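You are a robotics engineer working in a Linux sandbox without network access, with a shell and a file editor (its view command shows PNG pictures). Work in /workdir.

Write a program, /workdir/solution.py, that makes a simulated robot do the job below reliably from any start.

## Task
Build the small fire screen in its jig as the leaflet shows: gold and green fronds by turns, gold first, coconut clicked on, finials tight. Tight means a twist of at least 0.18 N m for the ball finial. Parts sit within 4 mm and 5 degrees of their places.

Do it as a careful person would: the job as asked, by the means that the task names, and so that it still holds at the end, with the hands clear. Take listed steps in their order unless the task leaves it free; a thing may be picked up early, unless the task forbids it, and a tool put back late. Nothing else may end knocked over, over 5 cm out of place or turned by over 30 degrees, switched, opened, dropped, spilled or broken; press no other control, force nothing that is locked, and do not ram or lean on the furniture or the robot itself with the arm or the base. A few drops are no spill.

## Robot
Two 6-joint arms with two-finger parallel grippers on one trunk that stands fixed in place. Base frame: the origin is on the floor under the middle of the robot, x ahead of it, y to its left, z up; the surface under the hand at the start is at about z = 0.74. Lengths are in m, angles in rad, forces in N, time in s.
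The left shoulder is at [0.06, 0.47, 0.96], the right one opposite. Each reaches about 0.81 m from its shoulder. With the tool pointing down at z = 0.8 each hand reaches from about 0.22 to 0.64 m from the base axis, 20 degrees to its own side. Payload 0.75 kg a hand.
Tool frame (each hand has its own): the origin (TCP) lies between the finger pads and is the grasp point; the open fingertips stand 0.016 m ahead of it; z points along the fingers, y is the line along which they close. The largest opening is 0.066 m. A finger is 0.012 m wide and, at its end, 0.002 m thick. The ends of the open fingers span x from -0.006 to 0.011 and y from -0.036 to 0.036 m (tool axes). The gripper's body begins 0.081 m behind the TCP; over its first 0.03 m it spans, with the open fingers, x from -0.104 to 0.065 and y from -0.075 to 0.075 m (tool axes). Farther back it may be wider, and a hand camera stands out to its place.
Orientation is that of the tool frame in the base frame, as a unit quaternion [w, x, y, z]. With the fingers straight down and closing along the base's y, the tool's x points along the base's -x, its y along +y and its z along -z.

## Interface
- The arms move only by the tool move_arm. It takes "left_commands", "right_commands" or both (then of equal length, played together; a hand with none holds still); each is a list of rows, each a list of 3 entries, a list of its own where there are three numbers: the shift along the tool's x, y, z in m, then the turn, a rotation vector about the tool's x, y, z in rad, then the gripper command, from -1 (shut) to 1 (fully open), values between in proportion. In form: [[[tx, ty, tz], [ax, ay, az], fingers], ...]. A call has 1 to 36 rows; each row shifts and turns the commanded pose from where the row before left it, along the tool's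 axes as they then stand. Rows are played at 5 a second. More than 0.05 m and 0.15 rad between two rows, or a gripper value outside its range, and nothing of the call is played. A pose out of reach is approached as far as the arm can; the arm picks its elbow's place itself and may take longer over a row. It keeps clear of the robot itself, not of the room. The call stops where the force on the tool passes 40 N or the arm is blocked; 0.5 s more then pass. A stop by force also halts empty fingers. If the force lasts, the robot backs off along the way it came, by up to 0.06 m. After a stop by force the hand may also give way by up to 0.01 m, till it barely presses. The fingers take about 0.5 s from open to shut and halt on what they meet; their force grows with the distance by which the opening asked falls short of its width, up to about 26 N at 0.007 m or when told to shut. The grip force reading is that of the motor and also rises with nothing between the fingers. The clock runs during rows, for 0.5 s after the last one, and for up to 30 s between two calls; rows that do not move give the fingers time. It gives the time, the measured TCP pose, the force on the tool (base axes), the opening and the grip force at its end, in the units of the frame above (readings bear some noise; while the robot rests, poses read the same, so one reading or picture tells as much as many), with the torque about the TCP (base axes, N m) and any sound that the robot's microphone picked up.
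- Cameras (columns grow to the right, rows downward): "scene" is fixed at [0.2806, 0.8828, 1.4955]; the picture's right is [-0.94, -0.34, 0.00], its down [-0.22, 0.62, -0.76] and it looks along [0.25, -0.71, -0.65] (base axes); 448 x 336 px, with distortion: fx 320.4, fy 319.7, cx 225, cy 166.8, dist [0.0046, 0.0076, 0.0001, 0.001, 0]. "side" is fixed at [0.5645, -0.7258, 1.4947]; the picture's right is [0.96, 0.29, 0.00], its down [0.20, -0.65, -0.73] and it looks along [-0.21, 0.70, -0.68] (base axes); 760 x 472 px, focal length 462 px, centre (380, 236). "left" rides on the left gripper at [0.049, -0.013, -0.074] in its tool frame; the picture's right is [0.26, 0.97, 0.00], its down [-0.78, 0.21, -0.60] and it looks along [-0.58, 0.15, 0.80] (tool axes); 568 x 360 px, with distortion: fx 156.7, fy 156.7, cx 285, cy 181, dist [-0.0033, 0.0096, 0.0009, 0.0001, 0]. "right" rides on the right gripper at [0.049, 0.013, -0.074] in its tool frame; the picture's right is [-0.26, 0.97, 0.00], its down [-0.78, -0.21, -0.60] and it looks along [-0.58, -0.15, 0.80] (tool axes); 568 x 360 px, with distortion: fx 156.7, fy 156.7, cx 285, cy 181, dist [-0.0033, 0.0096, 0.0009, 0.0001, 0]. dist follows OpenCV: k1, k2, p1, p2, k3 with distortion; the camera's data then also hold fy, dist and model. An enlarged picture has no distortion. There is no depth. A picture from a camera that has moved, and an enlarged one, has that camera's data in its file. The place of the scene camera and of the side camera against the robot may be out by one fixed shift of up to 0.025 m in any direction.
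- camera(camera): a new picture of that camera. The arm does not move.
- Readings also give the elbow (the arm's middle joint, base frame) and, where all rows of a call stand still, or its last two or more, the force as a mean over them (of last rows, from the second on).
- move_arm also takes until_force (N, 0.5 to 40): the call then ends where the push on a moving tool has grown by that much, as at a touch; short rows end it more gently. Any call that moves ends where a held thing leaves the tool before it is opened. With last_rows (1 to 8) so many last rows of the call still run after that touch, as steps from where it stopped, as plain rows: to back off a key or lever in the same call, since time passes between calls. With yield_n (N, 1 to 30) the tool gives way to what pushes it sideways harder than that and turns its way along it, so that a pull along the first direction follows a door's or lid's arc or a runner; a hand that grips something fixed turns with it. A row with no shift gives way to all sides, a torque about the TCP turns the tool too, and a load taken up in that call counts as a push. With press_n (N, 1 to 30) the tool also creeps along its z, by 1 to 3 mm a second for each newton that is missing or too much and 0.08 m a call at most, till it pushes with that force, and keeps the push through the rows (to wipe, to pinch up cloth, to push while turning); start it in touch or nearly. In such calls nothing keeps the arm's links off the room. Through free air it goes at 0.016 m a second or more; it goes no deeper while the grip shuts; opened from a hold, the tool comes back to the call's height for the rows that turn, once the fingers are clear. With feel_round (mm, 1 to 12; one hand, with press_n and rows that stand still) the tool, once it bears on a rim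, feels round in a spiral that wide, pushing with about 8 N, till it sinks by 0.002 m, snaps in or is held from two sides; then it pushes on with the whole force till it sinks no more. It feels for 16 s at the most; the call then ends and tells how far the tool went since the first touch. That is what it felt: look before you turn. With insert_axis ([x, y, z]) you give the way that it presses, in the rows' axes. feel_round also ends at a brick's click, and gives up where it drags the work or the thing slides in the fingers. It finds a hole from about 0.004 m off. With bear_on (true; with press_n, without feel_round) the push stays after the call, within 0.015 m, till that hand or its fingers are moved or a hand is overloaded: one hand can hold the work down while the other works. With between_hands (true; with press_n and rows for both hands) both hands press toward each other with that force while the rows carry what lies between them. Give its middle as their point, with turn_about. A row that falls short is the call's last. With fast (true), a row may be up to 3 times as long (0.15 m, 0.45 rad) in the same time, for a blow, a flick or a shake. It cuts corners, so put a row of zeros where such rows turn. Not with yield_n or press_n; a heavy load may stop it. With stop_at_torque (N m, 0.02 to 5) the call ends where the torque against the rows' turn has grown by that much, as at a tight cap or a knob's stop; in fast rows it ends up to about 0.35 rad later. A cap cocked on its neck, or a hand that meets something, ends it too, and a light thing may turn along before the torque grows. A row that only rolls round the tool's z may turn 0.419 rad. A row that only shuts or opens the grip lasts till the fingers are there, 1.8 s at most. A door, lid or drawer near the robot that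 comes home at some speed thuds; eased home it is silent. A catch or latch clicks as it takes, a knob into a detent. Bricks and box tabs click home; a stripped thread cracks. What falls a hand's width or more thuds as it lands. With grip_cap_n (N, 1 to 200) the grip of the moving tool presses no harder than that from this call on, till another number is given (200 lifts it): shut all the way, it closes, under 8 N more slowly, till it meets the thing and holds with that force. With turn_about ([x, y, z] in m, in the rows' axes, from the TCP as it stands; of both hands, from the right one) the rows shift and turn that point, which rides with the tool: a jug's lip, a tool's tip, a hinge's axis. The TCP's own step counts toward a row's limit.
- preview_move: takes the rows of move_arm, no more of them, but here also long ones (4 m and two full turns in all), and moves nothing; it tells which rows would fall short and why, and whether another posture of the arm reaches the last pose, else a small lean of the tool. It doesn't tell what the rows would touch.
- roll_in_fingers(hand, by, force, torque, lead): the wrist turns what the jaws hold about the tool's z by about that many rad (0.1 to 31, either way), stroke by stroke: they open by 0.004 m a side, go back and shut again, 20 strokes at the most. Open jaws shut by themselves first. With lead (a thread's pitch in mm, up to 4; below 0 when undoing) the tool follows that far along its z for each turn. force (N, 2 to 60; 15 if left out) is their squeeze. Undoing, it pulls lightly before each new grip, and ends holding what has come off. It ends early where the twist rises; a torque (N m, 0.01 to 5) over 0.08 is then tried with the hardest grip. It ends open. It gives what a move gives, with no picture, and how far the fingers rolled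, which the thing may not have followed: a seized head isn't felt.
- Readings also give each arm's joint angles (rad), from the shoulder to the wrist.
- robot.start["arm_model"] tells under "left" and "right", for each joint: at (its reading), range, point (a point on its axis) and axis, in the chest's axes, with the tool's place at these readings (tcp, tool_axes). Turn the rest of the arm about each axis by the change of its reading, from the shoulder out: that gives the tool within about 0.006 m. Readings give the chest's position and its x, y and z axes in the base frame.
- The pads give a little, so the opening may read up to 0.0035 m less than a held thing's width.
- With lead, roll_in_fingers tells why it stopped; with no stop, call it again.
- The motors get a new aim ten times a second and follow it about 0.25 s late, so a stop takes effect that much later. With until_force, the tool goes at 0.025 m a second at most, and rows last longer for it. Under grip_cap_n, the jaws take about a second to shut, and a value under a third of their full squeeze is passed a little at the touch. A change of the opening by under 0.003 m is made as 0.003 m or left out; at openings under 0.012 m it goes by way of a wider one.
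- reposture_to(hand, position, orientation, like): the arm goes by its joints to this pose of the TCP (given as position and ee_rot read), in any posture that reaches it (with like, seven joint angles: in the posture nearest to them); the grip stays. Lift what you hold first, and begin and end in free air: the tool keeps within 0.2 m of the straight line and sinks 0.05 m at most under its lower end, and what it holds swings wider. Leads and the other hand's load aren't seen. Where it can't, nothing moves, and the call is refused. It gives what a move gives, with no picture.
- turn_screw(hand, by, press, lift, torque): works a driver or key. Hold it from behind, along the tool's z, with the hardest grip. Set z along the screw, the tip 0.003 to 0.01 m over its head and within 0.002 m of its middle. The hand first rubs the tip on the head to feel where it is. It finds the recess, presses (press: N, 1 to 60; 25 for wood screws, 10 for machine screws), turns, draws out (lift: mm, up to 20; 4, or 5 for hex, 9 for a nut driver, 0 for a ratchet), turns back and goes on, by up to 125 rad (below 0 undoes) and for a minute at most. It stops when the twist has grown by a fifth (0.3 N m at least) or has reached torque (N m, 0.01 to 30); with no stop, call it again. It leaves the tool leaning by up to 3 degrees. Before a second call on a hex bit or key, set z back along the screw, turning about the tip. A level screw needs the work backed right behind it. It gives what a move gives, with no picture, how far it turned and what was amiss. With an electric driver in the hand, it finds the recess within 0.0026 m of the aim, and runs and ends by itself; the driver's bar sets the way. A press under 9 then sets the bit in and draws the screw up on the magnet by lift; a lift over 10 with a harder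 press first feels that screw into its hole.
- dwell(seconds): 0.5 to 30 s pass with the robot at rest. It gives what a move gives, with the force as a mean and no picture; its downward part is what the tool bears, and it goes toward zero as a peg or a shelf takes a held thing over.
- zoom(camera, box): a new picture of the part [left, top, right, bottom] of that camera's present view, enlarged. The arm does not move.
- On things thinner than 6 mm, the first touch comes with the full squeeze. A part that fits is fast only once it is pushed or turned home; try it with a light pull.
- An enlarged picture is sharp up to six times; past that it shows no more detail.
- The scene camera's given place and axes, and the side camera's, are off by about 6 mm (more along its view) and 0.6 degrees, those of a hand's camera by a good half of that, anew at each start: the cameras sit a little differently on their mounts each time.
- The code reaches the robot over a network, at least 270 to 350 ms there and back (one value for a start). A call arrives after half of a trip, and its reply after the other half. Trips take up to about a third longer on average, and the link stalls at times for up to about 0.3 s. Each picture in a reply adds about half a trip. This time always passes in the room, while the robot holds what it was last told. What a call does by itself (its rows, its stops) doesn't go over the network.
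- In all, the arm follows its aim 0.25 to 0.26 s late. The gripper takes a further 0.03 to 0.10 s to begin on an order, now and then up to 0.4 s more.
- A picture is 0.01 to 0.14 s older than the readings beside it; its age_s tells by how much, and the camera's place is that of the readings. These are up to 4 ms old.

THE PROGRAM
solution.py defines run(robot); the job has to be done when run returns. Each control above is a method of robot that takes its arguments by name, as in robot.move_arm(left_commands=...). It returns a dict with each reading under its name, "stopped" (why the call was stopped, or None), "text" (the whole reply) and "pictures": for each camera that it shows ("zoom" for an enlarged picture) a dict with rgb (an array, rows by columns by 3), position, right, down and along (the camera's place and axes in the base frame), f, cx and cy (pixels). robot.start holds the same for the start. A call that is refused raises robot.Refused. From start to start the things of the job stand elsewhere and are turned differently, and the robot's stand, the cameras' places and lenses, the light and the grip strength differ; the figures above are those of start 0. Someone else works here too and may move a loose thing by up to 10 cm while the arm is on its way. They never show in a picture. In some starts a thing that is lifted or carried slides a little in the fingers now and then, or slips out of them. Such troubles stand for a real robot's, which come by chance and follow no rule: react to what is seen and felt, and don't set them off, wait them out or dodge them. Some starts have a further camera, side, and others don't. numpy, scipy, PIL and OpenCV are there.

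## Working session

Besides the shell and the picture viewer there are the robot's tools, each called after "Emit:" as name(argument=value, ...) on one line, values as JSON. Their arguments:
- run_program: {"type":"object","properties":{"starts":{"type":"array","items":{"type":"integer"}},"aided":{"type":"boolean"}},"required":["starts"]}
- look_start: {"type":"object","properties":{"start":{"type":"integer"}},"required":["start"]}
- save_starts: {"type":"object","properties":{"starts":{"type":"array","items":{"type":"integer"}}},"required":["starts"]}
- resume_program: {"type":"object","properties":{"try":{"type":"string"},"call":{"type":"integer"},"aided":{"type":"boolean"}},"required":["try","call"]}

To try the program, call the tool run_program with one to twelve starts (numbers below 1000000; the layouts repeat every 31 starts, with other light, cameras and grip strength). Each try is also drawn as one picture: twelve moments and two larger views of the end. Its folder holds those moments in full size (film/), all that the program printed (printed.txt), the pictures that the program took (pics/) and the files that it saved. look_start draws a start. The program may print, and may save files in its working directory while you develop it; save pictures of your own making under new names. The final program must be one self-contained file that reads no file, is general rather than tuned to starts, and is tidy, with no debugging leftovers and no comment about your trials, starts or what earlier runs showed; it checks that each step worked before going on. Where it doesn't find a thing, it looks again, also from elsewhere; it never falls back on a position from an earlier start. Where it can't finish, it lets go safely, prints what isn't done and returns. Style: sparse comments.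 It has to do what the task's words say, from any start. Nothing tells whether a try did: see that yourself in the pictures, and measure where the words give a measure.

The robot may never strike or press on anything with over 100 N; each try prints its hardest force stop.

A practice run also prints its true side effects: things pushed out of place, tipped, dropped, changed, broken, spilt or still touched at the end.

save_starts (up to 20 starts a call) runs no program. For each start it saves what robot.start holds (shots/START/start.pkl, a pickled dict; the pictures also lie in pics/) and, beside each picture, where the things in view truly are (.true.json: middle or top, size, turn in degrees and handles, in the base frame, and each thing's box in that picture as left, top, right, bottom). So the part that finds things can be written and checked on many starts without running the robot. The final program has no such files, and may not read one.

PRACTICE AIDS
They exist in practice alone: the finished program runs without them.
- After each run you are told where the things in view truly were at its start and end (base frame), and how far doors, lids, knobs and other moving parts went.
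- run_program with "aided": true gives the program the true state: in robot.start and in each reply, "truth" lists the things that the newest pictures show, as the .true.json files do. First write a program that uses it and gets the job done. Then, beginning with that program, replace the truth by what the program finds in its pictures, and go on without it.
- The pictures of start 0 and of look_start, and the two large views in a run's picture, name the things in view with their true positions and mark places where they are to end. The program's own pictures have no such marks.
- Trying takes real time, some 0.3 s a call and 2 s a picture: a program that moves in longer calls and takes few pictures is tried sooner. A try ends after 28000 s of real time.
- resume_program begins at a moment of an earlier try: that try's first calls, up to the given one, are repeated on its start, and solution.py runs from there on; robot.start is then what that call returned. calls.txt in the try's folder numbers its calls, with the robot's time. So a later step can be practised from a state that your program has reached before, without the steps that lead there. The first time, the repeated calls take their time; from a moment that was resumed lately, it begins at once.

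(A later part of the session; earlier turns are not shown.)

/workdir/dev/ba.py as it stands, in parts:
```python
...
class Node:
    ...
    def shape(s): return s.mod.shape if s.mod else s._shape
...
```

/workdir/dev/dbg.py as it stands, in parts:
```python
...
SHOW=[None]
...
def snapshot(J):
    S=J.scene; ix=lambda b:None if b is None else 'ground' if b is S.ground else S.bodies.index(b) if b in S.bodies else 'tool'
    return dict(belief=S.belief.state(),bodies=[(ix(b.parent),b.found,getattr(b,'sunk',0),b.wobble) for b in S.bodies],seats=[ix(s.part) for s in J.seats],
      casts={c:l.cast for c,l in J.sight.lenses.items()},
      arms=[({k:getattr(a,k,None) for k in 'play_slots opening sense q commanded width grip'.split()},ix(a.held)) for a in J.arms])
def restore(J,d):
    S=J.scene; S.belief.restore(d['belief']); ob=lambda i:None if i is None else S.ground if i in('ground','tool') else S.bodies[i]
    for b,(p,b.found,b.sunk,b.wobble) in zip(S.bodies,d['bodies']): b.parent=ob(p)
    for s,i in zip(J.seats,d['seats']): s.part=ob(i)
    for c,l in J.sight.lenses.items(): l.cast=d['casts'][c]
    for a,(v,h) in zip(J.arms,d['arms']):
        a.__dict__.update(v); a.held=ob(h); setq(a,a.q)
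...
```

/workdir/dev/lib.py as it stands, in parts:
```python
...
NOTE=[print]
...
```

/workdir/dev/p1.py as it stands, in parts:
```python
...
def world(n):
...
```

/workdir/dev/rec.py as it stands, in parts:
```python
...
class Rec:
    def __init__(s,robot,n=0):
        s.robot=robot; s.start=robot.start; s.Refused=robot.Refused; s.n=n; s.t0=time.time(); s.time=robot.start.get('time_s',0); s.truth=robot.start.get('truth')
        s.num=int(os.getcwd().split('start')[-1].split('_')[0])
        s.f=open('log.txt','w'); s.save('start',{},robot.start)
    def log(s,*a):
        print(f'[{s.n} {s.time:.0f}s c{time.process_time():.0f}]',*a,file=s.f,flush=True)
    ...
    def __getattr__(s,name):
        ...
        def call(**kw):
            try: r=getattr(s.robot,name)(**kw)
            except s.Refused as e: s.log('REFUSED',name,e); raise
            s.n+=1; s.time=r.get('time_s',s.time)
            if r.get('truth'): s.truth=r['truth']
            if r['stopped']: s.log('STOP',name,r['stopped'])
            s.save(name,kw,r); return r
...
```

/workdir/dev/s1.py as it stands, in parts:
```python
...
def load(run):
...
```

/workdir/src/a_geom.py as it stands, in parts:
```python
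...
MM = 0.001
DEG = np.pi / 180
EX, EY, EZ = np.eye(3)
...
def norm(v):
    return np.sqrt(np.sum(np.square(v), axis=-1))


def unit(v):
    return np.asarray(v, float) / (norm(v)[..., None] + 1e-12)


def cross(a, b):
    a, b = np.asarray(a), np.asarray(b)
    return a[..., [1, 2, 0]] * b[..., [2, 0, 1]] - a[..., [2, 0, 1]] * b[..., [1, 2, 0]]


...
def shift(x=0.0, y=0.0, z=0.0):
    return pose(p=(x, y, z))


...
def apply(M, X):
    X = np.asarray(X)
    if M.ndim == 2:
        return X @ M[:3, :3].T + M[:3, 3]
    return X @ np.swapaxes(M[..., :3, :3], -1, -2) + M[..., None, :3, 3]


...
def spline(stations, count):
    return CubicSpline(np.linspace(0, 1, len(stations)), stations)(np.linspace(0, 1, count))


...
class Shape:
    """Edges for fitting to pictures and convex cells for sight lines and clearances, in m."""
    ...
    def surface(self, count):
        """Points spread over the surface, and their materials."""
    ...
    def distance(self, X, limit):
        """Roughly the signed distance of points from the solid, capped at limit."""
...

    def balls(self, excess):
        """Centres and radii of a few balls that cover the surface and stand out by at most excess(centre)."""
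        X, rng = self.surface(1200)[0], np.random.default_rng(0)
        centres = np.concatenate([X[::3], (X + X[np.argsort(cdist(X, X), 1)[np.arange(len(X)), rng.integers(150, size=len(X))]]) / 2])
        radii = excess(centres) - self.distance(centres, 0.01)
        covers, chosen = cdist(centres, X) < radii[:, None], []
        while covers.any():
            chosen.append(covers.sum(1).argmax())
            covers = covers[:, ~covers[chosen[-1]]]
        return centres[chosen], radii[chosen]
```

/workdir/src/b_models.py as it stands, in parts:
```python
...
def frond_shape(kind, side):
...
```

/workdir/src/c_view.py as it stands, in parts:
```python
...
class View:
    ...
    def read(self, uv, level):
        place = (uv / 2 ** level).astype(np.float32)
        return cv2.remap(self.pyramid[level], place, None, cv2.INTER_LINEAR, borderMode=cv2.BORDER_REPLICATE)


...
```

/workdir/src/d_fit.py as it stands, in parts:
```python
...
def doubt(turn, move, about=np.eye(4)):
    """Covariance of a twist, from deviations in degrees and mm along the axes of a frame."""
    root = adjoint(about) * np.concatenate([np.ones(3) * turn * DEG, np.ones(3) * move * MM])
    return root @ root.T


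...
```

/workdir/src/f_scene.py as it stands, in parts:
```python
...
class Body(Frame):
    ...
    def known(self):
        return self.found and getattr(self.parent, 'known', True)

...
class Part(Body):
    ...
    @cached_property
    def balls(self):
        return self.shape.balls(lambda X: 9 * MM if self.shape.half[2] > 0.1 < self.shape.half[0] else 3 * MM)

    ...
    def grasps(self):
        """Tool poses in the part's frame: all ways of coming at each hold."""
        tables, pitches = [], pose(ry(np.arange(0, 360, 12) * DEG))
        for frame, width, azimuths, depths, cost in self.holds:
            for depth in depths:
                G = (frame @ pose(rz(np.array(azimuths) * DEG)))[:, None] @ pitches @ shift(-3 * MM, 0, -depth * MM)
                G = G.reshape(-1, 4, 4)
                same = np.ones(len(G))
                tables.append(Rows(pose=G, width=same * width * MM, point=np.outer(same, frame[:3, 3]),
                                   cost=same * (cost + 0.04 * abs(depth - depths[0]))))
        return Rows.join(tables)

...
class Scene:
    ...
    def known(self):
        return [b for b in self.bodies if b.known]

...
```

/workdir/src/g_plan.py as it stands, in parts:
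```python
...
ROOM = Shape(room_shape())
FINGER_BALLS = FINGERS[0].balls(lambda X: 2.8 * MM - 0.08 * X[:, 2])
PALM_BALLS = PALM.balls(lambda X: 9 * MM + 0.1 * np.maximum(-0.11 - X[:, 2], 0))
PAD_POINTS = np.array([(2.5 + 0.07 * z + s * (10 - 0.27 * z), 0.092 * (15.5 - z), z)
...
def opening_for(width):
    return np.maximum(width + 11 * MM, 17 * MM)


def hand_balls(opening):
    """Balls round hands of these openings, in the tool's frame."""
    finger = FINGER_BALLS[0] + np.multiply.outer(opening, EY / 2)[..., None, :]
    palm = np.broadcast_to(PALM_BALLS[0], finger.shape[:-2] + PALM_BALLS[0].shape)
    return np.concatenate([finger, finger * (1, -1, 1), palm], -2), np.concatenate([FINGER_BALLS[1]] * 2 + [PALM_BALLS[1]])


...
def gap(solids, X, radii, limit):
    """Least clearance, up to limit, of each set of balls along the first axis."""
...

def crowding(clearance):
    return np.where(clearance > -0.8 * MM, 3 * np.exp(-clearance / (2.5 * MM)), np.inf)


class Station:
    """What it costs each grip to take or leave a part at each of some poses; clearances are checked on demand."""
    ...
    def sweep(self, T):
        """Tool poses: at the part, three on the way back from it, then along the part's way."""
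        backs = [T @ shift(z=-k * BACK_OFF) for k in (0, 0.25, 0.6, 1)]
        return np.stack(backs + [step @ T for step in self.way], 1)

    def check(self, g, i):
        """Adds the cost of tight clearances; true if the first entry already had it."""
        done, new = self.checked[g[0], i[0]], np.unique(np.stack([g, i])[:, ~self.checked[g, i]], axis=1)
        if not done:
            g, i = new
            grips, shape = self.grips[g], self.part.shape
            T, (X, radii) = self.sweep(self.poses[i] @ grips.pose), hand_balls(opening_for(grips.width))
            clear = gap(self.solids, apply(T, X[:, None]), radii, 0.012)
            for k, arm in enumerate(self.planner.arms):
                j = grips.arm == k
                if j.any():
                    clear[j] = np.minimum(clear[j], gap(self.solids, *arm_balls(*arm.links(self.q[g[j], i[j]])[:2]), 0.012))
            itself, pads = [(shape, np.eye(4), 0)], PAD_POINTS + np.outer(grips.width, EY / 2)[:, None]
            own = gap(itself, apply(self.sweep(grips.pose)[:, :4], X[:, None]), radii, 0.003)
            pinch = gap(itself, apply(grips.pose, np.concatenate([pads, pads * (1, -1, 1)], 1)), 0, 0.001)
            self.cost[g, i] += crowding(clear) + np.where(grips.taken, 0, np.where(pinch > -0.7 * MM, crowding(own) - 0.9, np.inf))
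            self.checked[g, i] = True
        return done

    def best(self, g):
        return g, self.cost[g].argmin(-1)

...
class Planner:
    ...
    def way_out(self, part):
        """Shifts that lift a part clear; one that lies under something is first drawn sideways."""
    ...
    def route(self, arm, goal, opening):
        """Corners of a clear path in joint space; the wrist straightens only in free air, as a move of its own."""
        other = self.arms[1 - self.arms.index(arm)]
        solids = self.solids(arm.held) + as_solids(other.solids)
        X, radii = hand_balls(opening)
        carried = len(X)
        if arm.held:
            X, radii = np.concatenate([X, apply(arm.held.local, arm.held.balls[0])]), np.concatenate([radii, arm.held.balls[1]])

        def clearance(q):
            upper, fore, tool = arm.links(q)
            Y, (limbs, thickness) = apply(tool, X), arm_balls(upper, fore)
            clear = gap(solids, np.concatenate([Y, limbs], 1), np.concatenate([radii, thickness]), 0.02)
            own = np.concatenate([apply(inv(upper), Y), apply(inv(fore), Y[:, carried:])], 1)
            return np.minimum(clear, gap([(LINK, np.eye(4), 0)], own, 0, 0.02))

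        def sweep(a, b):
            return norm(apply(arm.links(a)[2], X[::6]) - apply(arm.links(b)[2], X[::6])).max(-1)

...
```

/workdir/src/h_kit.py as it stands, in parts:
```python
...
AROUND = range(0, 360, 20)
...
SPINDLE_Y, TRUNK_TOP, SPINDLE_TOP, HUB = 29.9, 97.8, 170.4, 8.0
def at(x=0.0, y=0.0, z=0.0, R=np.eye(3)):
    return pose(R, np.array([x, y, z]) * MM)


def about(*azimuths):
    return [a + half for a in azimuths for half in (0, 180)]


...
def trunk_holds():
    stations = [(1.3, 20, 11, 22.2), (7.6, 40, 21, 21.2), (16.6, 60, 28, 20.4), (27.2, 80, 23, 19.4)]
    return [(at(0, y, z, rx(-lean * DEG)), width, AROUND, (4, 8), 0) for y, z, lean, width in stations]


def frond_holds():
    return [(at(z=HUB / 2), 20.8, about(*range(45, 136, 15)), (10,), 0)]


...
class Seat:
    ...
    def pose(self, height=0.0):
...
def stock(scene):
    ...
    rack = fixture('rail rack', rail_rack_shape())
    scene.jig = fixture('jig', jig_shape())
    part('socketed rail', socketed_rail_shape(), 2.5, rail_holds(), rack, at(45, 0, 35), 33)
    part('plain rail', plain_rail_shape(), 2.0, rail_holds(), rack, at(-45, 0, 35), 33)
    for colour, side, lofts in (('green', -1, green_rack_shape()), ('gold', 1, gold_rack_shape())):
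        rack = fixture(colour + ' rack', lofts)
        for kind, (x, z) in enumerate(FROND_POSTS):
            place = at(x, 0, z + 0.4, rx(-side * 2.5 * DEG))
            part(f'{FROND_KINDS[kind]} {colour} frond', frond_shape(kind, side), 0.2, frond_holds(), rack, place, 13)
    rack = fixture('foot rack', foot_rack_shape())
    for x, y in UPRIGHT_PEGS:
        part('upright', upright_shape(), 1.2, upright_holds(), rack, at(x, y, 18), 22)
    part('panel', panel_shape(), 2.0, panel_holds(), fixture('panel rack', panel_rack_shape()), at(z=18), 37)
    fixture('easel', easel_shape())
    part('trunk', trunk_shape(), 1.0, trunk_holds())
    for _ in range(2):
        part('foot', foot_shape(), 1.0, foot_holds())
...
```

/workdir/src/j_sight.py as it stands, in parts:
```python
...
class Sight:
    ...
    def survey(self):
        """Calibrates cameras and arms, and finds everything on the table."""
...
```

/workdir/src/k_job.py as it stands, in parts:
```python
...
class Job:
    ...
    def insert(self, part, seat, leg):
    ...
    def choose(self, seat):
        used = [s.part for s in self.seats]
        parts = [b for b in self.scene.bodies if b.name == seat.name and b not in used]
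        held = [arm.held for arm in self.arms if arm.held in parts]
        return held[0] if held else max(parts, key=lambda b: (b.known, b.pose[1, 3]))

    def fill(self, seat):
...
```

```bash
cd /workdir/dev; cat > p2.py <<'E'
from p1 import *
J=world(sys.argv[1]); NOTE[0]=print; P=J.planner
for seat in J.seats:
    part=J.choose(seat)
    if seat.name in sys.argv[2:]:
        grips,solids=P.grips(part),P.solids(part); names=[b.name for b in J.scene.known() if b is not part]+['room']
        for nm,st in (('src',Station(P,part,grips,part.pose[None],P.way_out(part),solids)),('goal',Station(P,part,grips,seat.pose()@seat.spins,seat.way(),solids))):
            g=np.flatnonzero(np.isfinite(st.cost.min(1))); g,i=st.best(g)
            T,(X,r)=st.sweep(st.poses[i]@grips.pose[g]),hand_balls(opening_for(grips.width[g]))
            c=np.array([gap([s],apply(T,X[:,None]),r,.012) for s in solids])
            print(seat.name,nm,len(g),{names[k]:int((c[k]<-.0008).sum()) for k in range(len(c)) if (c[k]<-.0008).any()},np.sort(c.min(0))[::-1][:40:4]*1e3)
    h=seat.hosts[0].part; part.put(h,inv(h.pose)@seat.pose(),doubt(.1,.1)); part.found=True; seat.part=part
print(np.column_stack([FINGER_BALLS[0],FINGER_BALLS[1]])[np.argsort(-FINGER_BALLS[0][:,2])][:24].T*1e3)
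E
python p2.py 31 'arching green frond' 'upright green frond' coconut trunk
```

```text
trunk src 744 {'rail rack': 328, 'jig': 699, 'socketed rail': 401, 'plain rail': 130, 'green rack': 11, 'upright green frond': 5, 'gold rack': 147, 'drooping gold frond': 65, 'arching gold frond': 82, 'rising gold frond': 20, 'upright gold frond': 20, 'foot': 247, 'room': 371} [-0.5  -1.79 -2.01 -2.05 -2.14 -2.7  -3.67 -3.84 -4.42 -4.8 ]
trunk goal 1654 {'rail rack': 185, 'jig': 83, 'socketed rail': 140, 'plain rail': 132, 'green rack': 70, 'rising green frond': 32, 'upright green frond': 73, 'gold rack': 1, 'arching gold frond': 2, 'foot': 26, 'finial': 14, 'room': 108} [12. 12. 12. 12. 12. 12. 12. 12. 12. 12.]
arching green frond src 64 {'green rack': 12, 'rising green frond': 17, 'upright green frond': 9, 'foot rack': 8, 'upright': 9, 'room': 8} [  5.53   5.33   5.23   5.22   5.2    5.04   2.93  -1.8   -9.32 -16.38]
arching green frond goal 142 {'rail rack': 9, 'jig': 5, 'socketed rail': 10, 'plain rail': 3, 'green rack': 2, 'drooping green frond': 24, 'upright green frond': 6, 'drooping gold frond': 19, 'arching gold frond': 58, 'trunk': 2, 'foot': 6, 'finial': 2, 'room': 6} [4.38 4.35 4.24 4.08 4.04 4.03 4.   4.   3.96 3.95]
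upright green frond src 141 {'rail rack': 19, 'jig': 4, 'socketed rail': 2, 'plain rail': 7, 'green rack': 13, 'drooping green frond': 9, 'arching green frond': 14, 'rising green frond': 14, 'foot rack': 10, 'upright': 15, 'trunk': 4, 'finial': 7, 'room': 25} [5.55 5.35 5.34 5.33 5.31 5.28 5.27 5.23 5.19 5.18]
upright green frond goal 156 {'rail rack': 10, 'jig': 4, 'socketed rail': 12, 'plain rail': 1, 'green rack': 2, 'drooping green frond': 16, 'arching green frond': 39, 'rising green frond': 64, 'drooping gold frond': 20, 'arching gold frond': 38, 'rising gold frond': 63, 'upright gold frond': 71, 'trunk': 8, 'foot': 7, 'room': 1} [  4.35  -0.32  -5.54  -8.04  -8.9   -9.49  -9.92 -10.32 -10.87 -11.13]
coconut src 222 {'rail rack': 31, 'plain rail': 25, 'green rack': 14, 'foot rack': 23, 'upright': 3, 'finial': 27, 'room': 119} [4.56 4.12 4.12 4.12 4.12 4.   4.   3.85 3.85 3.85]
coconut goal 702 {'rail rack': 72, 'jig': 18, 'socketed rail': 36, 'plain rail': 54, 'drooping green frond': 90, 'arching green frond': 90, 'rising green frond': 234, 'upright green frond': 396, 'drooping gold frond': 108, 'arching gold frond': 108, 'rising gold frond': 180, 'upright gold frond': 360, 'trunk': 108} [-1.25 -1.25 -1.25 -1.25 -1.25 -1.55 -1.55 -1.55 -1.55 -1.83]
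[[  0.71   2.15   8.8    6.45   5.94   1.62   7.59  -1.43   0.64   9.75  -2.48   5.94   9.06   4.83  -5.58   9.47  10.46  -6.45  -2.5   -9.53  10.56  -5.21   8.65  -9.49]
 [  0.88   0.02   0.7    0.11   2.05   0.41   2.04   2.45   3.48   3.63   4.12   3.84   5.39   5.32   7.1    7.44   6.1    7.55   8.79   6.96   9.29  11.56  11.62  10.71]
 [ 15.3   15.29  14.81  14.27  11.3   11.05   8.42   7.4    4.88   3.58   0.03  -0.92  -3.33  -5.05  -6.37  -9.22 -11.02 -11.46 -16.28 -20.52 -21.04 -26.32 -27.8  -28.49]
 [  1.58   1.58   1.61   1.66   2.56   1.92   3.5    3.91   4.38   3.88   5.49   5.2    6.35   6.62   6.35   7.24   7.32   7.58   9.57   8.08  10.09  11.82  12.2   11.56]]
```

```bash
cd /workdir/dev; cat > p3.py <<'E'
from lib import *
F={(k,s):Shape(frond_shape(k,s)) for k in range(4) for s in(1,-1)}
order=[(k,s) for k in range(4) for s in(1,-1)]
pts=[apply(shift(z=.008*i),F[o].surface(1500)[0]) for i,o in enumerate(order)]
pts=[X[norm(X[:,:2])>.0108] for X in pts]
def clear(X,T,w):
    return min(sh.distance(apply(inv(T@shift(y=s*o/2)),X),.009).min() for sh,s in zip(FINGERS+[PALM],(1,-1,0)) for o in (w,w+.007))
AZ=range(90,271,15)
print('      ',*[f'{a:3d}' for a in AZ])
for i,z,w,d in ((4,4,20.8,11),(5,4,20.8,11),(6,4,20.8,11),(7,4,20.8,11),(8,15,22,10)):
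    X=np.concatenate(pts[:i+1]); print('item',i)
    for t in (12,24,36,48,60,80):
        row=[]
        for a in AZ:
            row.append(max(clear(X,at(z=8*i+z,R=rz(a*DEG+np.pi)@ry(np.pi-t*DEG)@rz(r))@shift(-.0035,0,-d*MM),w*MM) for r in(0,np.pi)))
        print(f'  t{t:2d} ',*[f'{c*1e3:3.0f}' for c in row])
E
python p3.py; python - <<'E'
import json,numpy as np
for n in range(31):
    tr={}
    import glob
    for f in glob.glob(f'/workdir/shots/{n}/pics/*.true.json'):
        for v in json.load(open(f)).values():
            if isinstance(v,list):
                for t in v: tr[t['name']]=t
    g=lambda k:'%.2f,%.2f,%4d'%(*tr[k]['centre'][:2],tr[k]['yaw']+90) if k in tr else '-'
    print(n,g('socketed copper rail'),'|',g('upright green frond'),'|',g('upright gold frond'),end='\n' if n%2 else '    ')
E
```

```text
        90 105 120 135 150 165 180 195 210 225 240 255 270
item 4
  t12    7   7   4   2  -0  -2  -3  -2  -1   0   2   5   7
  t24    7   7   4   1  -2  -4  -3  -2  -1   0   2   5   7
  t36    5   7  -1  -4  -6  -4  -3  -1  -1  -0   2   5   7
  t48    4   5  -4  -7  -6  -4  -2  -1  -1  -2  -1   1   7
  t60   -7  -7  -8  -7  -5  -3  -2  -1  -1  -3  -4  -2   7
  t80  -15 -15 -15  -7  -4  -2  -1  -1  -1  -3  -5  -5   4
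item 5
  t12    7   5   2   0  -1  -2  -3  -2  -0   2   4   6   7
  t24    7   5   2   0  -1  -2  -3  -4  -2   1   4   7   7
  t36    6   5   2   0  -2  -2  -3  -4  -6  -4  -1   7   5
  t48    5   6  -3  -5  -5  -2  -2  -4  -6  -7  -4   5   4
  t60   -2  -2  -4  -7  -5  -2  -2  -3  -5  -7  -8  -7  -7
  t80  -14 -14 -14  -7  -4  -3  -1  -2  -4  -7 -15 -15 -15
item 6
  t12    5  -2  -5  -7  -7  -4  -2  -1  -0   2   4   7   8
  t24   -1  -4  -7  -7  -5  -3  -2  -1  -0   2   4   6   7
  t36   -8  -9  -9  -5  -3  -2  -1  -2  -2   2   4   6   6
  t48  -14 -12  -7  -4  -3  -2  -1  -2  -5  -5  -3   7   5
  t60   -3  -4  -6  -6  -3  -2  -1  -2  -5  -7  -4  -2  -2
  t80  -12 -12  -9  -7  -4  -2  -1  -3  -4  -7 -14 -14 -14
item 7
  t12    5   2  -3  -6  -4  -3  -2  -4  -7  -7  -5  -2   5
  t24    5  -4  -7  -6  -3  -2  -2  -3  -5  -7  -7  -4  -1
  t36   -3  -8  -7  -5  -3  -1  -1  -2  -3  -5  -9  -9  -8
  t48  -14 -10  -7  -4  -2  -1  -1  -2  -3  -4  -7 -12 -14
  t60   -3  -5  -6  -4  -2  -1  -1  -2  -3  -6  -6  -4  -3
  t80   -7  -7  -8  -7  -2  -1  -1  -2  -4  -7  -9 -12 -12
item 8
  t12    9   9   5   1   3   3  -0   0  -0  -2   2   6   9
  t24    7   2  -1  -0   2   3   0   1  -1  -3  -4  -3   5
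  t36    5  -4  -7  -0   2   3   1   1  -1  -3  -7  -4  -1
  t48   -1  -8  -7  -1   2   3   1   1  -1  -3  -7  -8  -7
  t60   -4  -8  -6  -1   1   2   1   1  -1  -3  -6  -7  -8
  t80   -4  -6  -5  -2   0   2   1  -0  -1  -4  -5  -8  -8
0 0.37,0.10,   0 | 0.45,-0.17,  -4 | 0.37,0.38,  -2    1 0.42,0.01,  -3 | 0.44,-0.26,   0 | 0.45,0.28,   0
2 0.38,-0.00,   1 | 0.41,-0.27,  -2 | 0.38,0.27,   3    3 0.37,0.11,  -1 | 0.40,-0.17,   0 | 0.40,0.38,   0
4 0.44,0.06,   0 | 0.44,-0.21,  -1 | 0.45,0.33,   0    5 0.38,0.12,  -2 | 0.40,-0.17,  -3 | 0.38,0.39,  -1
6 0.39,0.11,   0 | 0.44,-0.18,  -6 | 0.40,0.38,   0    7 0.39,0.16,   0 | 0.41,-0.13,   4 | 0.41,0.42,   0
8 0.39,0.11,   0 | 0.40,-0.16,   2 | 0.39,0.38,   3    9 0.37,0.23,   0 | 0.39,-0.06,   1 | 0.40,0.50,   5
10 0.44,0.11,   0 | 0.46,-0.18,   0 | 0.45,0.38,   0    11 0.38,0.12,   1 | 0.41,-0.17,  -2 | 0.38,0.38,   3
12 0.38,0.13,  -2 | 0.45,-0.18,  11 | 0.41,0.38,   3    13 0.37,0.16,  -1 | 0.43,-0.13,  -4 | 0.40,0.43,  -2
14 0.44,0.06,   0 | 0.52,-0.22,   0 | 0.44,0.33,  -1    15 0.37,0.06,  -1 | 0.38,-0.22,   1 | 0.39,0.36,  -1
16 0.39,0.21,   0 | 0.43,-0.07,  -2 | 0.40,0.49,   4    17 0.37,0.10,   3 | 0.40,-0.16,   0 | 0.41,0.37,   2
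18 0.37,0.11,   2 | 0.42,-0.17,   2 | 0.40,0.42,  -2    19 0.38,0.12,   2 | 0.42,-0.16,  -7 | 0.40,0.38,   0
20 0.37,0.10,  -1 | 0.40,-0.17,   2 | 0.41,0.39,  -1    21 0.42,0.13,   3 | 0.45,-0.16,   0 | 0.45,0.38,   0
22 0.39,0.06,   0 | 0.40,-0.21,   1 | 0.40,0.33,   3    23 0.39,0.05,   0 | 0.40,-0.21,   0 | 0.38,0.33,   6
24 0.37,0.16,   1 | 0.39,-0.12,  -4 | 0.41,0.43,   5    25 0.44,0.11,   0 | 0.43,-0.15,  -6 | -
26 0.38,0.02,   2 | 0.48,-0.25,  -3 | 0.40,0.28,   0    27 0.38,0.12,   1 | 0.46,-0.17,   5 | 0.38,0.39,  -2
28 0.42,0.13,   1 | 0.45,-0.16,   0 | 0.45,0.38,   0    29 0.39,0.06,   0 | 0.45,-0.21,   2 | 0.40,0.33,   0
30 0.37,0.12,  -2 | 0.48,-0.16,  -1 | 0.40,0.38,   0    
```

```bash
cd /workdir/src; python - <<'E'
s=open('a_geom.py').read()
i=s.index("    def balls(self, excess):")
s=s[:i].rstrip()+'''


class Cover:
    """A few balls that cover a shape and stand out by at most excess(centre), each with the surface points in it."""

    def __init__(self, shape, excess):
        X, rng = shape.surface(1200)[0], np.random.default_rng(0)
        neighbours = np.argsort(cdist(X, X), 1)
        centres = np.concatenate([X[::3], (X + X[neighbours[np.arange(len(X)), rng.integers(150, size=len(X))]]) / 2])
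        self.grain = 0.6 * norm(X - X[neighbours[:, 1]]).mean()
        X = np.concatenate([X, np.linspace(shape.a[shape.sharp], shape.b[shape.sharp], 7).reshape(-1, 3)])
        radii = excess(centres) - shape.distance(centres, 0.01)
        covers, chosen, members = cdist(centres, X) < radii[:, None], [], []
        while covers.any():
            chosen.append(covers.sum(1).argmax())
            inside = covers[chosen[-1]]
            members.append(np.resize(rng.permutation(X[inside]), (40, 3)))
            X, covers = X[~inside], covers[:, ~inside]
        self.centres, self.radii, self.members = centres[chosen], radii[chosen], np.array(members)
'''
open('a_geom.py','w').write(s)
s=open('f_scene.py').read()
s=s.replace('''    def balls(self):
        return self.shape.balls(lambda''','''    def cover(self):
        return Cover(self.shape, lambda''')
s=s.replace("np.arange(0, 360, 12) * DEG","np.arange(0, 360, 12 if len(self.holds[0][2]) > 10 else 6) * DEG")
open('f_scene.py','w').write(s)
s=open('g_plan.py').read()
s=s.replace('''FINGER_BALLS = FINGERS[0].balls(lambda X: 2.8 * MM - 0.08 * X[:, 2])
PALM_BALLS = PALM.balls(lambda X''','''FINGER_COVER = Cover(FINGERS[0], lambda X: 3.5 * MM - 0.08 * X[:, 2])
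PALM_COVER = Cover(PALM, lambda X''')
s=s.replace("FINGER_BALLS[0]","FINGER_COVER.centres").replace("PALM_BALLS[0]","PALM_COVER.centres").replace("FINGER_BALLS[1]","FINGER_COVER.radii").replace("PALM_BALLS[1]","PALM_COVER.radii")
s=s.replace("arm.held.balls[0]","arm.held.cover.centres").replace("arm.held.balls[1]","arm.held.cover.radii")
s=s.replace('''def crowding(clearance):
    return np.where(clearance > -0.8 * MM, 3 * np.exp(-clearance / (2.5 * MM)), np.inf)
''','''def hand_gap(solids, T, opening, limit):
    """Least clearance of each open hand over its row of poses, by surface points where its balls come close."""
    clear, apart = np.full(len(T), limit), pose(p=np.outer(opening, EY / 2))[:, None]
    for cover, M in ((PALM_COVER, T), (FINGER_COVER, T @ apart), (FINGER_COVER, T @ np.diag([1, -1, 1, 1]) @ apart)):
        X = apply(M, cover.centres)
        coarse = gap(solids, X.reshape(-1, 1, 3), np.resize(cover.radii, (X.size // 3, 1)), limit).reshape(X.shape[:-1])
        hopeful = (clear > 0) & (coarse.min((1, 2)) > -0.012)
        i, j, k = np.nonzero((coarse < 0.6 * limit) & hopeful[:, None, None])
        if len(i):
            coarse[i, j, k] = gap(solids, apply(M[i, j], cover.members[k]), cover.grain, limit)
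        clear = np.minimum(clear, coarse.min((1, 2)))
    return clear


def crowding(clearance):
    return np.where(clearance > 0, 4 * np.exp(-clearance / (2 * MM)), np.inf)
''')
s=s.replace('''            T, (X, radii) = self.sweep(self.poses[i] @ grips.pose), hand_balls(opening_for(grips.width))
            clear = gap(self.solids, apply(T, X[:, None]), radii, 0.012)
''','''            clear = hand_gap(self.solids, self.sweep(self.poses[i] @ grips.pose), opening_for(grips.width), 0.009)
''')
s=s.replace("own = gap(itself, apply(self.sweep(grips.pose)[:, :4], X[:, None]), radii, 0.003)","own = hand_gap(itself, self.sweep(grips.pose)[:, :4], opening_for(grips.width), 0.004)")
s=s.replace("crowding(own) - 0.9","crowding(own) - 0.5")
open('g_plan.py','w').write(s)
s=open('h_kit.py').read()
s=s.replace('''def frond_holds():
    return [(at(z=HUB / 2), 20.8, about(*range(45, 136, 15)), (10,), 0)]
''','''def frond_holds(kind, side):
    rib = spline(FROND_RIBS[kind], 9)[:, :3] * (1, side, 1)
    holds = [(at(z=HUB / 2), 20.8, about(60, 75, 90, 105, 120), (10,), 0)]
    for k in range(1, 6):
        along = unit(rib[k + 1] - rib[k - 1])
        across = unit(cross(EX, along))
        holds.append((at(*rib[k], np.column_stack([across, cross(along, across), along])), 2, (0, 180), (6,), 2 + 0.6 * k))
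    return holds
''').replace("frond_holds(), rack","frond_holds(kind, side), rack").replace("width, AROUND, (4, 8), 0) for y, z, lean","width, AROUND, (6, 10), 0) for y, z, lean")
open('h_kit.py','w').write(s)
E
cd ../dev; time python p1.py 31 | grep -v ^relay | cut -c1-150; (python p1.py 32 33 34 35 36 & python p1.py 37 38 39 40 41 42; wait) | sed 's/fo://g;s/sora://;s/plra://'
```

```text
plan foot [inf inf inf] []
plan foot [1.03] ['fit right at [0, 0, 72] tilt 41>36 lee 0.61 0.41 q4 0.7 0.6']
plan socketed rail [1.12] ['fit left at [0, 0, 12] tilt 11>11 lee 0.60 0.31 q4 0.7 1.1']
plan trunk [inf 7.6] ['hand over left at [0, 17, 60] tilt 14>100 lee 0.39 0.87 q4 0.9 1.3', 'fit right at [0, 1, 20] tilt 81>65 lee 0.76 0.29 q4 1.2 0
plan drooping gold frond [1.47] ['fit left at [0, 0, 4] tilt 38>36 lee 0.67 0.58 q4 0.8 0.7']
plan drooping green frond [2.03] ['fit right at [0, 0, 4] tilt 45>42 lee 0.34 0.37 q4 0.7 0.7']
plan arching gold frond [1.64] ['fit left at [0, 0, 4] tilt 51>48 lee 0.53 0.53 q4 1.2 1.0']
plan arching green frond [ inf 7.59] ['hand over right at [7, -34, 6] tilt 27>40 lee 0.27 0.57 q4 1.2 0.9', 'fit left at [0, 0, 4] tilt 49>66 lee 0.70
plan rising gold frond [4.09] ['fit left at [0, 0, 4] tilt 21>18 lee 0.44 0.23 q4 0.5 1.3']
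plan rising green frond [4.96] ['fit right at [-9, -53, 22] tilt 41>38 lee 0.56 0.33 q4 0.7 1.0']
plan upright gold frond [4.61] ['fit left at [0, 0, 4] tilt 51>48 lee 0.69 0.49 q4 1.0 1.0']
plan upright green frond [4.56] ['fit right at [9, -40, 42] tilt 74>72 lee 0.48 0.41 q4 1.2 1.0']
plan coconut [8.82  inf] ['lay down right at [0, 0, 15] tilt 1>1 lee 0.53 0.48 q4 0.6 0.9', 'fit left at [0, 0, 15] tilt 24>24 lee 0.07 0.22 q4 1.0 1.
plan upright [ inf 4.18] ['hand over right at [0, 0, 180] tilt 35>73 lee 0.47 0.60 q4 0.6 1.4', 'fit left at [0, 0, 90] tilt 64>72 lee 0.72 0.51 q4 1.
plan upright [1.14] ['fit right at [0, 0, 130] tilt 61>61 lee 0.65 0.55 q4 0.9 0.8']
plan panel [1.71] ['fit left at [0, 0, 198] tilt 42>42 lee 0.38 0.31 q4 0.5 1.3']
plan plain rail [4.27] ['fit left at [0, 15, 12] tilt 42>42 lee 0.41 0.30 q4 0.5 1.3']
plan finial [1.73] ['fit left at [0, 0, 28] tilt 36>36 lee 0.28 0.58 q4 0.4 1.2']
plan finial [1.] ['fit right at [0, 0, 28] tilt 48>48 lee 0.46 0.43 q4 0.7 0.8']
31 [0.54 0.12] fo:XXX(4s) fo:1R sora:1L tr:8L>R drgo:1L drgr:2R argo:2L argr:8R>L(2s) rigo:4L rigr:5R upgo:5L upgr:5R co:9R_L(5s) up:4R>L(3s) up:1R pa
32 [0.59 0.02] 8R>L(5s) 1R 13L(5s) tr:6L>R(4s) drgo:3L drgr:2R argo:7L>R(3s) argr:3R rigo:8L>R(3s) rigr:5R upgo:9L>R(2s) upgr:5R co:XXX(5s) up:4R>L(4s) up:1R pa:XXX(2s) 22L(5s) fi:7R>L(3s) fi:1R 46
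33 [0.54 0.01] 9R>L(5s) 1R 3L tr:7L>R(3s) drgo:2L drgr:1R argo:2L argr:2R rigo:5L rigr:5R upgo:8L>R(4s) upgr:4R co:4R up:4R>L(3s) up:1R pa:18L(4s) 9L(6s) fi:5R_L(4s) fi:1R 38
34 [0.53 0.1 ] XXX(5s) 1R 1L tr:6L>R(4s) drgo:1L drgr:2R argo:2L argr:4R rigo:5L rigr:5R upgo:6L upgr:5R co:? up:4R>L(4s) up:1R pa:2L 4L(3s) fi:2L fi:1R 21
35 [0.59 0.05] 9R>L(5s) 1R 4L tr:XXX drgo:2L drgr:8R_R argo:4L argr:8R>L(3s) rigo:7L rigr:6R upgo:9L>R(2s) upgr:5R co:? up:4R>L(4s) up:1R pa:60L(3s) 8L(4s) fi:2L fi:1R 26
36 [0.54 0.11] 8R>L(5s) 1R 1L tr:XXX(3s) drgo:1L drgr:2R argo:2L argr:4R rigo:5L rigr:5R upgo:7L upgr:5R co:? up:4R>L(4s) up:1R pa:2L 4L(3s) fi:2L fi:1R 19
37 [0.54 0.12] 9R>L(5s) 4R 1L tr:6L>R(3s) drgo:1L drgr:2R argo:2L argr:4R rigo:4L rigr:5R upgo:4L upgr:5R co:? up:4R>L(4s) up:1R pa:2L 4L(3s) fi:2L fi:1R 21
38 [0.54 0.16] 9R>L(6s) 1R 1L tr:6L>R(4s) drgo:1L drgr:4R argo:2L argr:8R>L(3s) rigo:2L rigr:5R upgo:2L upgr:4L co:7R_L(6s) up:4R>L(4s) up:1R pa:1L 3L(3s) fi:1L fi:2R 30
39 [0.54 0.11] XXX 1R 1L tr:XXX drgo:1L drgr:2R argo:2L argr:8R>L(4s) rigo:4L rigr:5R upgo:5L upgr:5R co:XXX(7s) up:4R>L(4s) up:1R pa:2L 4L(3s) fi:2L fi:1R 27
40 [0.54 0.22] 7R>L(5s) 2R 1L tr:XXX(3s) drgo:1L drgr:10R_R argo:2L argr:8R>L(3s) rigo:2L rigr:5R upgo:2L upgr:2L co:? up:4R>L(3s) up:1R pa:1L 3L(3s) fi:1L fi:2L 22
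41 [0.58 0.11] 7R>L(5s) XXX 2L tr:XXX(2s) drgo:2L drgr:5R argo:2L argr:8R>L rigo:XXX rigr:5R upgo:5L upgr:5R co:? up:4R>L(3s) up:1R pa:28L(3s) 7L_L(5s) fi:2L fi:2R 26
42 [0.54 0.11] 7R_R(5s) 1R 1L tr:5L>R(4s) drgo:1L drgr:3R argo:2L argr:8R>L(4s) rigo:5L rigr:5R upgo:4L upgr:5R co:5R_R(7s) up:4R>L(3s) up:1R pa:2L 4L(3s) fi:2L fi:1R 31
real	0m24.228s
user	0m24.081s
sys	0m0.142s
```

```bash
cd /workdir/dev; cat > main.py <<'E'
from lib import *
from rec import Rec
import traceback
def run(robot):
    r=Rec(robot); NOTE[0]=r.log; cnt=[0]
    def name(): cnt[0]+=1; return f'look_{r.n:04d}_{cnt[0]}.jpg'
    SHOW[0]=name
    cfg={}; exec(open('/workdir/dev/cfg.py').read(),globals(),cfg)
    here=os.path.basename(os.getcwd()); key=lambda d:np.round(np.concatenate([d['left_joint angles'],d['right_joint angles']]),3)
    if r.start['time_s']>0:
        fs=glob.glob(f'/workdir/runs/*_start{r.num}*/ck_*.pkl'); f=min(sorted(fs)[::-1],key=lambda f:round(abs(float(f.split('_')[-1][:-4])-r.start['time_s']),1))
        d=pickle.load(open(f,'rb')); r.log('resume',f,r.start['time_s']); r.start=d['start']; r.n=d['n']
        for p in r.start['pictures'].values(): p['rgb']=np.zeros(p['shape'],np.uint8)
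        J=Job(r); restore(J,d['snap'])
    else: J=Job(r)
    start={k:v for k,v in r.start.items() if k!='pictures'}; start['pictures']={c:{**{k:v for k,v in p.items() if k!='rgb'},'shape':p['rgb'].shape} for c,p in r.start['pictures'].items()}
    def ck(label):
        if r.lastname in('zoom','camera'): J.motion.call(r.dwell,seconds=.5)
        pickle.dump(dict(start=start,n=r.n,snap=snapshot(J)),open(f'ck_{r.n}_{r.time:.1f}.pkl','wb')); r.log('=====',label,'call',r.n)
    import lib; lib.checkpoint=ck; lib.REC=r
    try: cfg['go'](J,r,ck)
    except Exception: r.log('CRASH',traceback.format_exc()[-900:])
E
sed -i "s/s.n+=1; s.time/s.lastname=name; s.n+=1; s.time/; s/s.robot=robot; /s.robot=robot; s.lastname=''; /" rec.py
cat > cfg.py <<'E'
def go(J,r,ck):
    if not J.scene.jig.found: J.sight.survey(); ck('survey')
    for seat in J.seats[:6]:
        if not seat.part: J.fill(seat); ck(seat.name)
E
cat > ../solution.py <<'E'
import sys
sys.path.insert(0,'/workdir/dev')
from main import run
E
```

```text
(no output)
```

Emit:
run_program(starts=[37,38,33], aided=true)

```text
start 37: the program ran to its end; ended at 154 s after 119 calls; force stops 0; side effects: none; picture: runs/008_start37/film.png
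truly, at the start (base frame, m): socketed copper rail middle [0.389, 0.11, 0.796], turned -90.0 degrees; plain copper rail middle [0.32, 0.11, 0.782], turned -90.0 degrees; arched foot middle [0.281, -0.353, 0.787], turned -174.0 degrees; copper upright middle [0.616, -0.34, 0.875], turned -90.0 degrees; arched foot middle [0.494, -0.478, 0.752], turned -179.0 degrees; copper upright middle [0.666, -0.395, 0.875], turned -90.0 degrees; brass mesh panel middle [0.519, 0.6, 0.859], turned -13.0 degrees; palm trunk middle [0.496, 0.238, 0.761], turned 170.0 degrees; drooping gold frond middle [0.598, 0.369, 0.813], turned -90.0 degrees; arching gold frond middle [0.533, 0.393, 0.799], turned -90.0 degrees; rising gold frond middle [0.462, 0.397, 0.794], turned -90.0 degrees; upright gold frond middle [0.397, 0.379, 0.816], turned -90.0 degrees; drooping green frond middle [0.636, -0.193, 0.813], turned -96.0 degrees; arching green frond middle [0.569, -0.211, 0.799], turned -96.0 degrees; rising green frond middle [0.498, -0.207, 0.794], turned -96.0 degrees; upright green frond middle [0.436, -0.183, 0.816], turned -96.0 degrees
truly, at the end (base frame, m): socketed copper rail middle [0.389, 0.11, 0.796], turned -90.0 degrees; plain copper rail middle [0.32, 0.11, 0.782], turned -90.0 degrees; arched foot middle [0.555, 0.079, 0.765], turned 7.0 degrees; copper upright middle [0.616, -0.34, 0.875], turned -90.0 degrees; arched foot middle [0.494, -0.478, 0.752], turned -179.0 degrees; copper upright middle [0.666, -0.395, 0.875], turned -90.0 degrees; brass mesh panel middle [0.519, 0.6, 0.859], turned -13.0 degrees; palm trunk middle [0.496, 0.238, 0.761], turned 170.0 degrees; drooping gold frond middle [0.598, 0.369, 0.813], turned -90.0 degrees; arching gold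 frond middle [0.533, 0.393, 0.799], turned -90.0 degrees; rising gold frond middle [0.462, 0.397, 0.794], turned -90.0 degrees; upright gold frond middle [0.397, 0.379, 0.816], turned -90.0 degrees; drooping green frond middle [0.636, -0.193, 0.813], turned -96.0 degrees; arching green frond middle [0.569, -0.211, 0.799], turned -96.0 degrees; rising green frond middle [0.498, -0.207, 0.794], turned -96.0 degrees; upright green frond middle [0.436, -0.183, 0.816], turned -96.0 degrees

start 38: the program ran to its end; ended at 269 s after 195 calls; force stops 0; side effects: fs bottom is still touched; picture: runs/008_start38/film.png
truly, at the start (base frame, m): socketed copper rail middle [0.389, 0.16, 0.796], turned -90.0 degrees; plain copper rail middle [0.32, 0.16, 0.782], turned -90.0 degrees; arched foot middle [0.48, -0.379, 0.796], turned 113.0 degrees; copper upright middle [0.59, -0.269, 0.875], turned -84.0 degrees; arched foot middle [0.578, -0.371, 0.796], turned 4.0 degrees; copper upright middle [0.645, -0.319, 0.875], turned -84.0 degrees; brass mesh panel middle [0.446, 0.6, 0.859], turned -6.0 degrees; palm trunk middle [0.46, 0.236, 0.764], turned 167.0 degrees; drooping gold frond middle [0.615, 0.411, 0.813], turned -90.0 degrees; arching gold frond middle [0.55, 0.435, 0.799], turned -90.0 degrees; rising gold frond middle [0.479, 0.439, 0.794], turned -90.0 degrees; upright gold frond middle [0.414, 0.421, 0.816], turned -90.0 degrees; drooping green frond middle [0.61, -0.109, 0.813], turned -86.0 degrees; arching green frond middle [0.547, -0.138, 0.799], turned -86.0 degrees; rising green frond middle [0.476, -0.147, 0.794], turned -86.0 degrees; upright green frond middle [0.41, -0.133, 0.816], turned -86.0 degrees
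truly, at the end (base frame, m): socketed copper rail middle [0.513, 0.16, 0.867], turned -89.0 degrees; plain copper rail middle [0.32, 0.16, 0.782], turned -90.0 degrees; arched foot middle [0.541, 0.002, 0.811], turned -87.0 degrees; copper upright middle [0.59, -0.269, 0.875], turned -84.0 degrees; arched foot middle [0.535, 0.32, 0.797], turned 90.0 degrees; copper upright middle [0.645, -0.319, 0.875], turned -84.0 degrees; brass mesh panel middle [0.446, 0.6, 0.859], turned -6.0 degrees; palm trunk middle [0.459, 0.237, 0.763], turned 167.0 degrees; drooping gold frond middle [0.615, 0.411, 0.813], turned -90.0 degrees; arching gold frond middle [0.55, 0.435, 0.799], turned -90.0 degrees; rising gold frond middle [0.479, 0.439, 0.794], turned -90.0 degrees; upright gold frond middle [0.414, 0.421, 0.816], turned -90.0 degrees; drooping green frond middle [0.61, -0.109, 0.813], turned -86.0 degrees; arching green frond middle [0.547, -0.138, 0.799], turned -86.0 degrees; rising green frond middle [0.476, -0.147, 0.794], turned -86.0 degrees; upright green frond middle [0.41, -0.133, 0.816], turned -86.0 degrees

start 33: the program ran to its end; ended at 284 s after 214 calls; force stops 0; side effects: fs bottom is still touched; picture: runs/008_start33/film.png
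truly, at the start (base frame, m): socketed copper rail middle [0.383, -0.003, 0.796], turned -89.0 degrees; plain copper rail middle [0.314, -0.005, 0.782], turned -89.0 degrees; arched foot middle [0.348, -0.528, 0.787], turned 94.0 degrees; copper upright middle [0.548, -0.409, 0.875], turned -91.0 degrees; arched foot middle [0.412, -0.462, 0.805], turned -91.0 degrees; copper upright middle [0.597, -0.464, 0.875], turned -91.0 degrees; brass mesh panel middle [0.464, 0.497, 0.859], turned 14.0 degrees; palm trunk middle [0.477, -0.003, 0.761], turned -57.0 degrees; drooping gold frond middle [0.58, 0.27, 0.813], turned -87.0 degrees; arching gold frond middle [0.514, 0.29, 0.799], turned -87.0 degrees; rising gold frond middle [0.442, 0.29, 0.794], turned -87.0 degrees; upright gold frond middle [0.379, 0.268, 0.816], turned -87.0 degrees; drooping green frond middle [0.613, -0.267, 0.813], turned -92.0 degrees; arching green frond middle [0.547, -0.289, 0.799], turned -92.0 degrees; rising green frond middle [0.476, -0.29, 0.794], turned -92.0 degrees; upright green frond middle [0.412, -0.27, 0.816], turned -92.0 degrees
truly, at the end (base frame, m): socketed copper rail middle [0.506, 0.007, 0.88], turned -93.0 degrees; plain copper rail middle [0.314, -0.005, 0.782], turned -89.0 degrees; arched foot middle [0.528, -0.15, 0.818], turned -88.0 degrees; copper upright middle [0.548, -0.409, 0.875], turned -91.0 degrees; arched foot middle [0.535, 0.17, 0.797], turned -90.0 degrees; copper upright middle [0.597, -0.464, 0.875], turned -91.0 degrees; brass mesh panel middle [0.464, 0.497, 0.859], turned 14.0 degrees; palm trunk middle [0.477, -0.003, 0.761], turned -57.0 degrees; drooping gold frond middle [0.58, 0.27, 0.813], turned -87.0 degrees; arching gold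 frond middle [0.514, 0.29, 0.799], turned -87.0 degrees; rising gold frond middle [0.442, 0.29, 0.794], turned -87.0 degrees; upright gold frond middle [0.379, 0.268, 0.816], turned -87.0 degrees; drooping green frond middle [0.613, -0.267, 0.813], turned -92.0 degrees; arching green frond middle [0.547, -0.289, 0.799], turned -92.0 degrees; rising green frond middle [0.476, -0.29, 0.794], turned -92.0 degrees; upright green frond middle [0.412, -0.27, 0.816], turned -92.0 degrees
```

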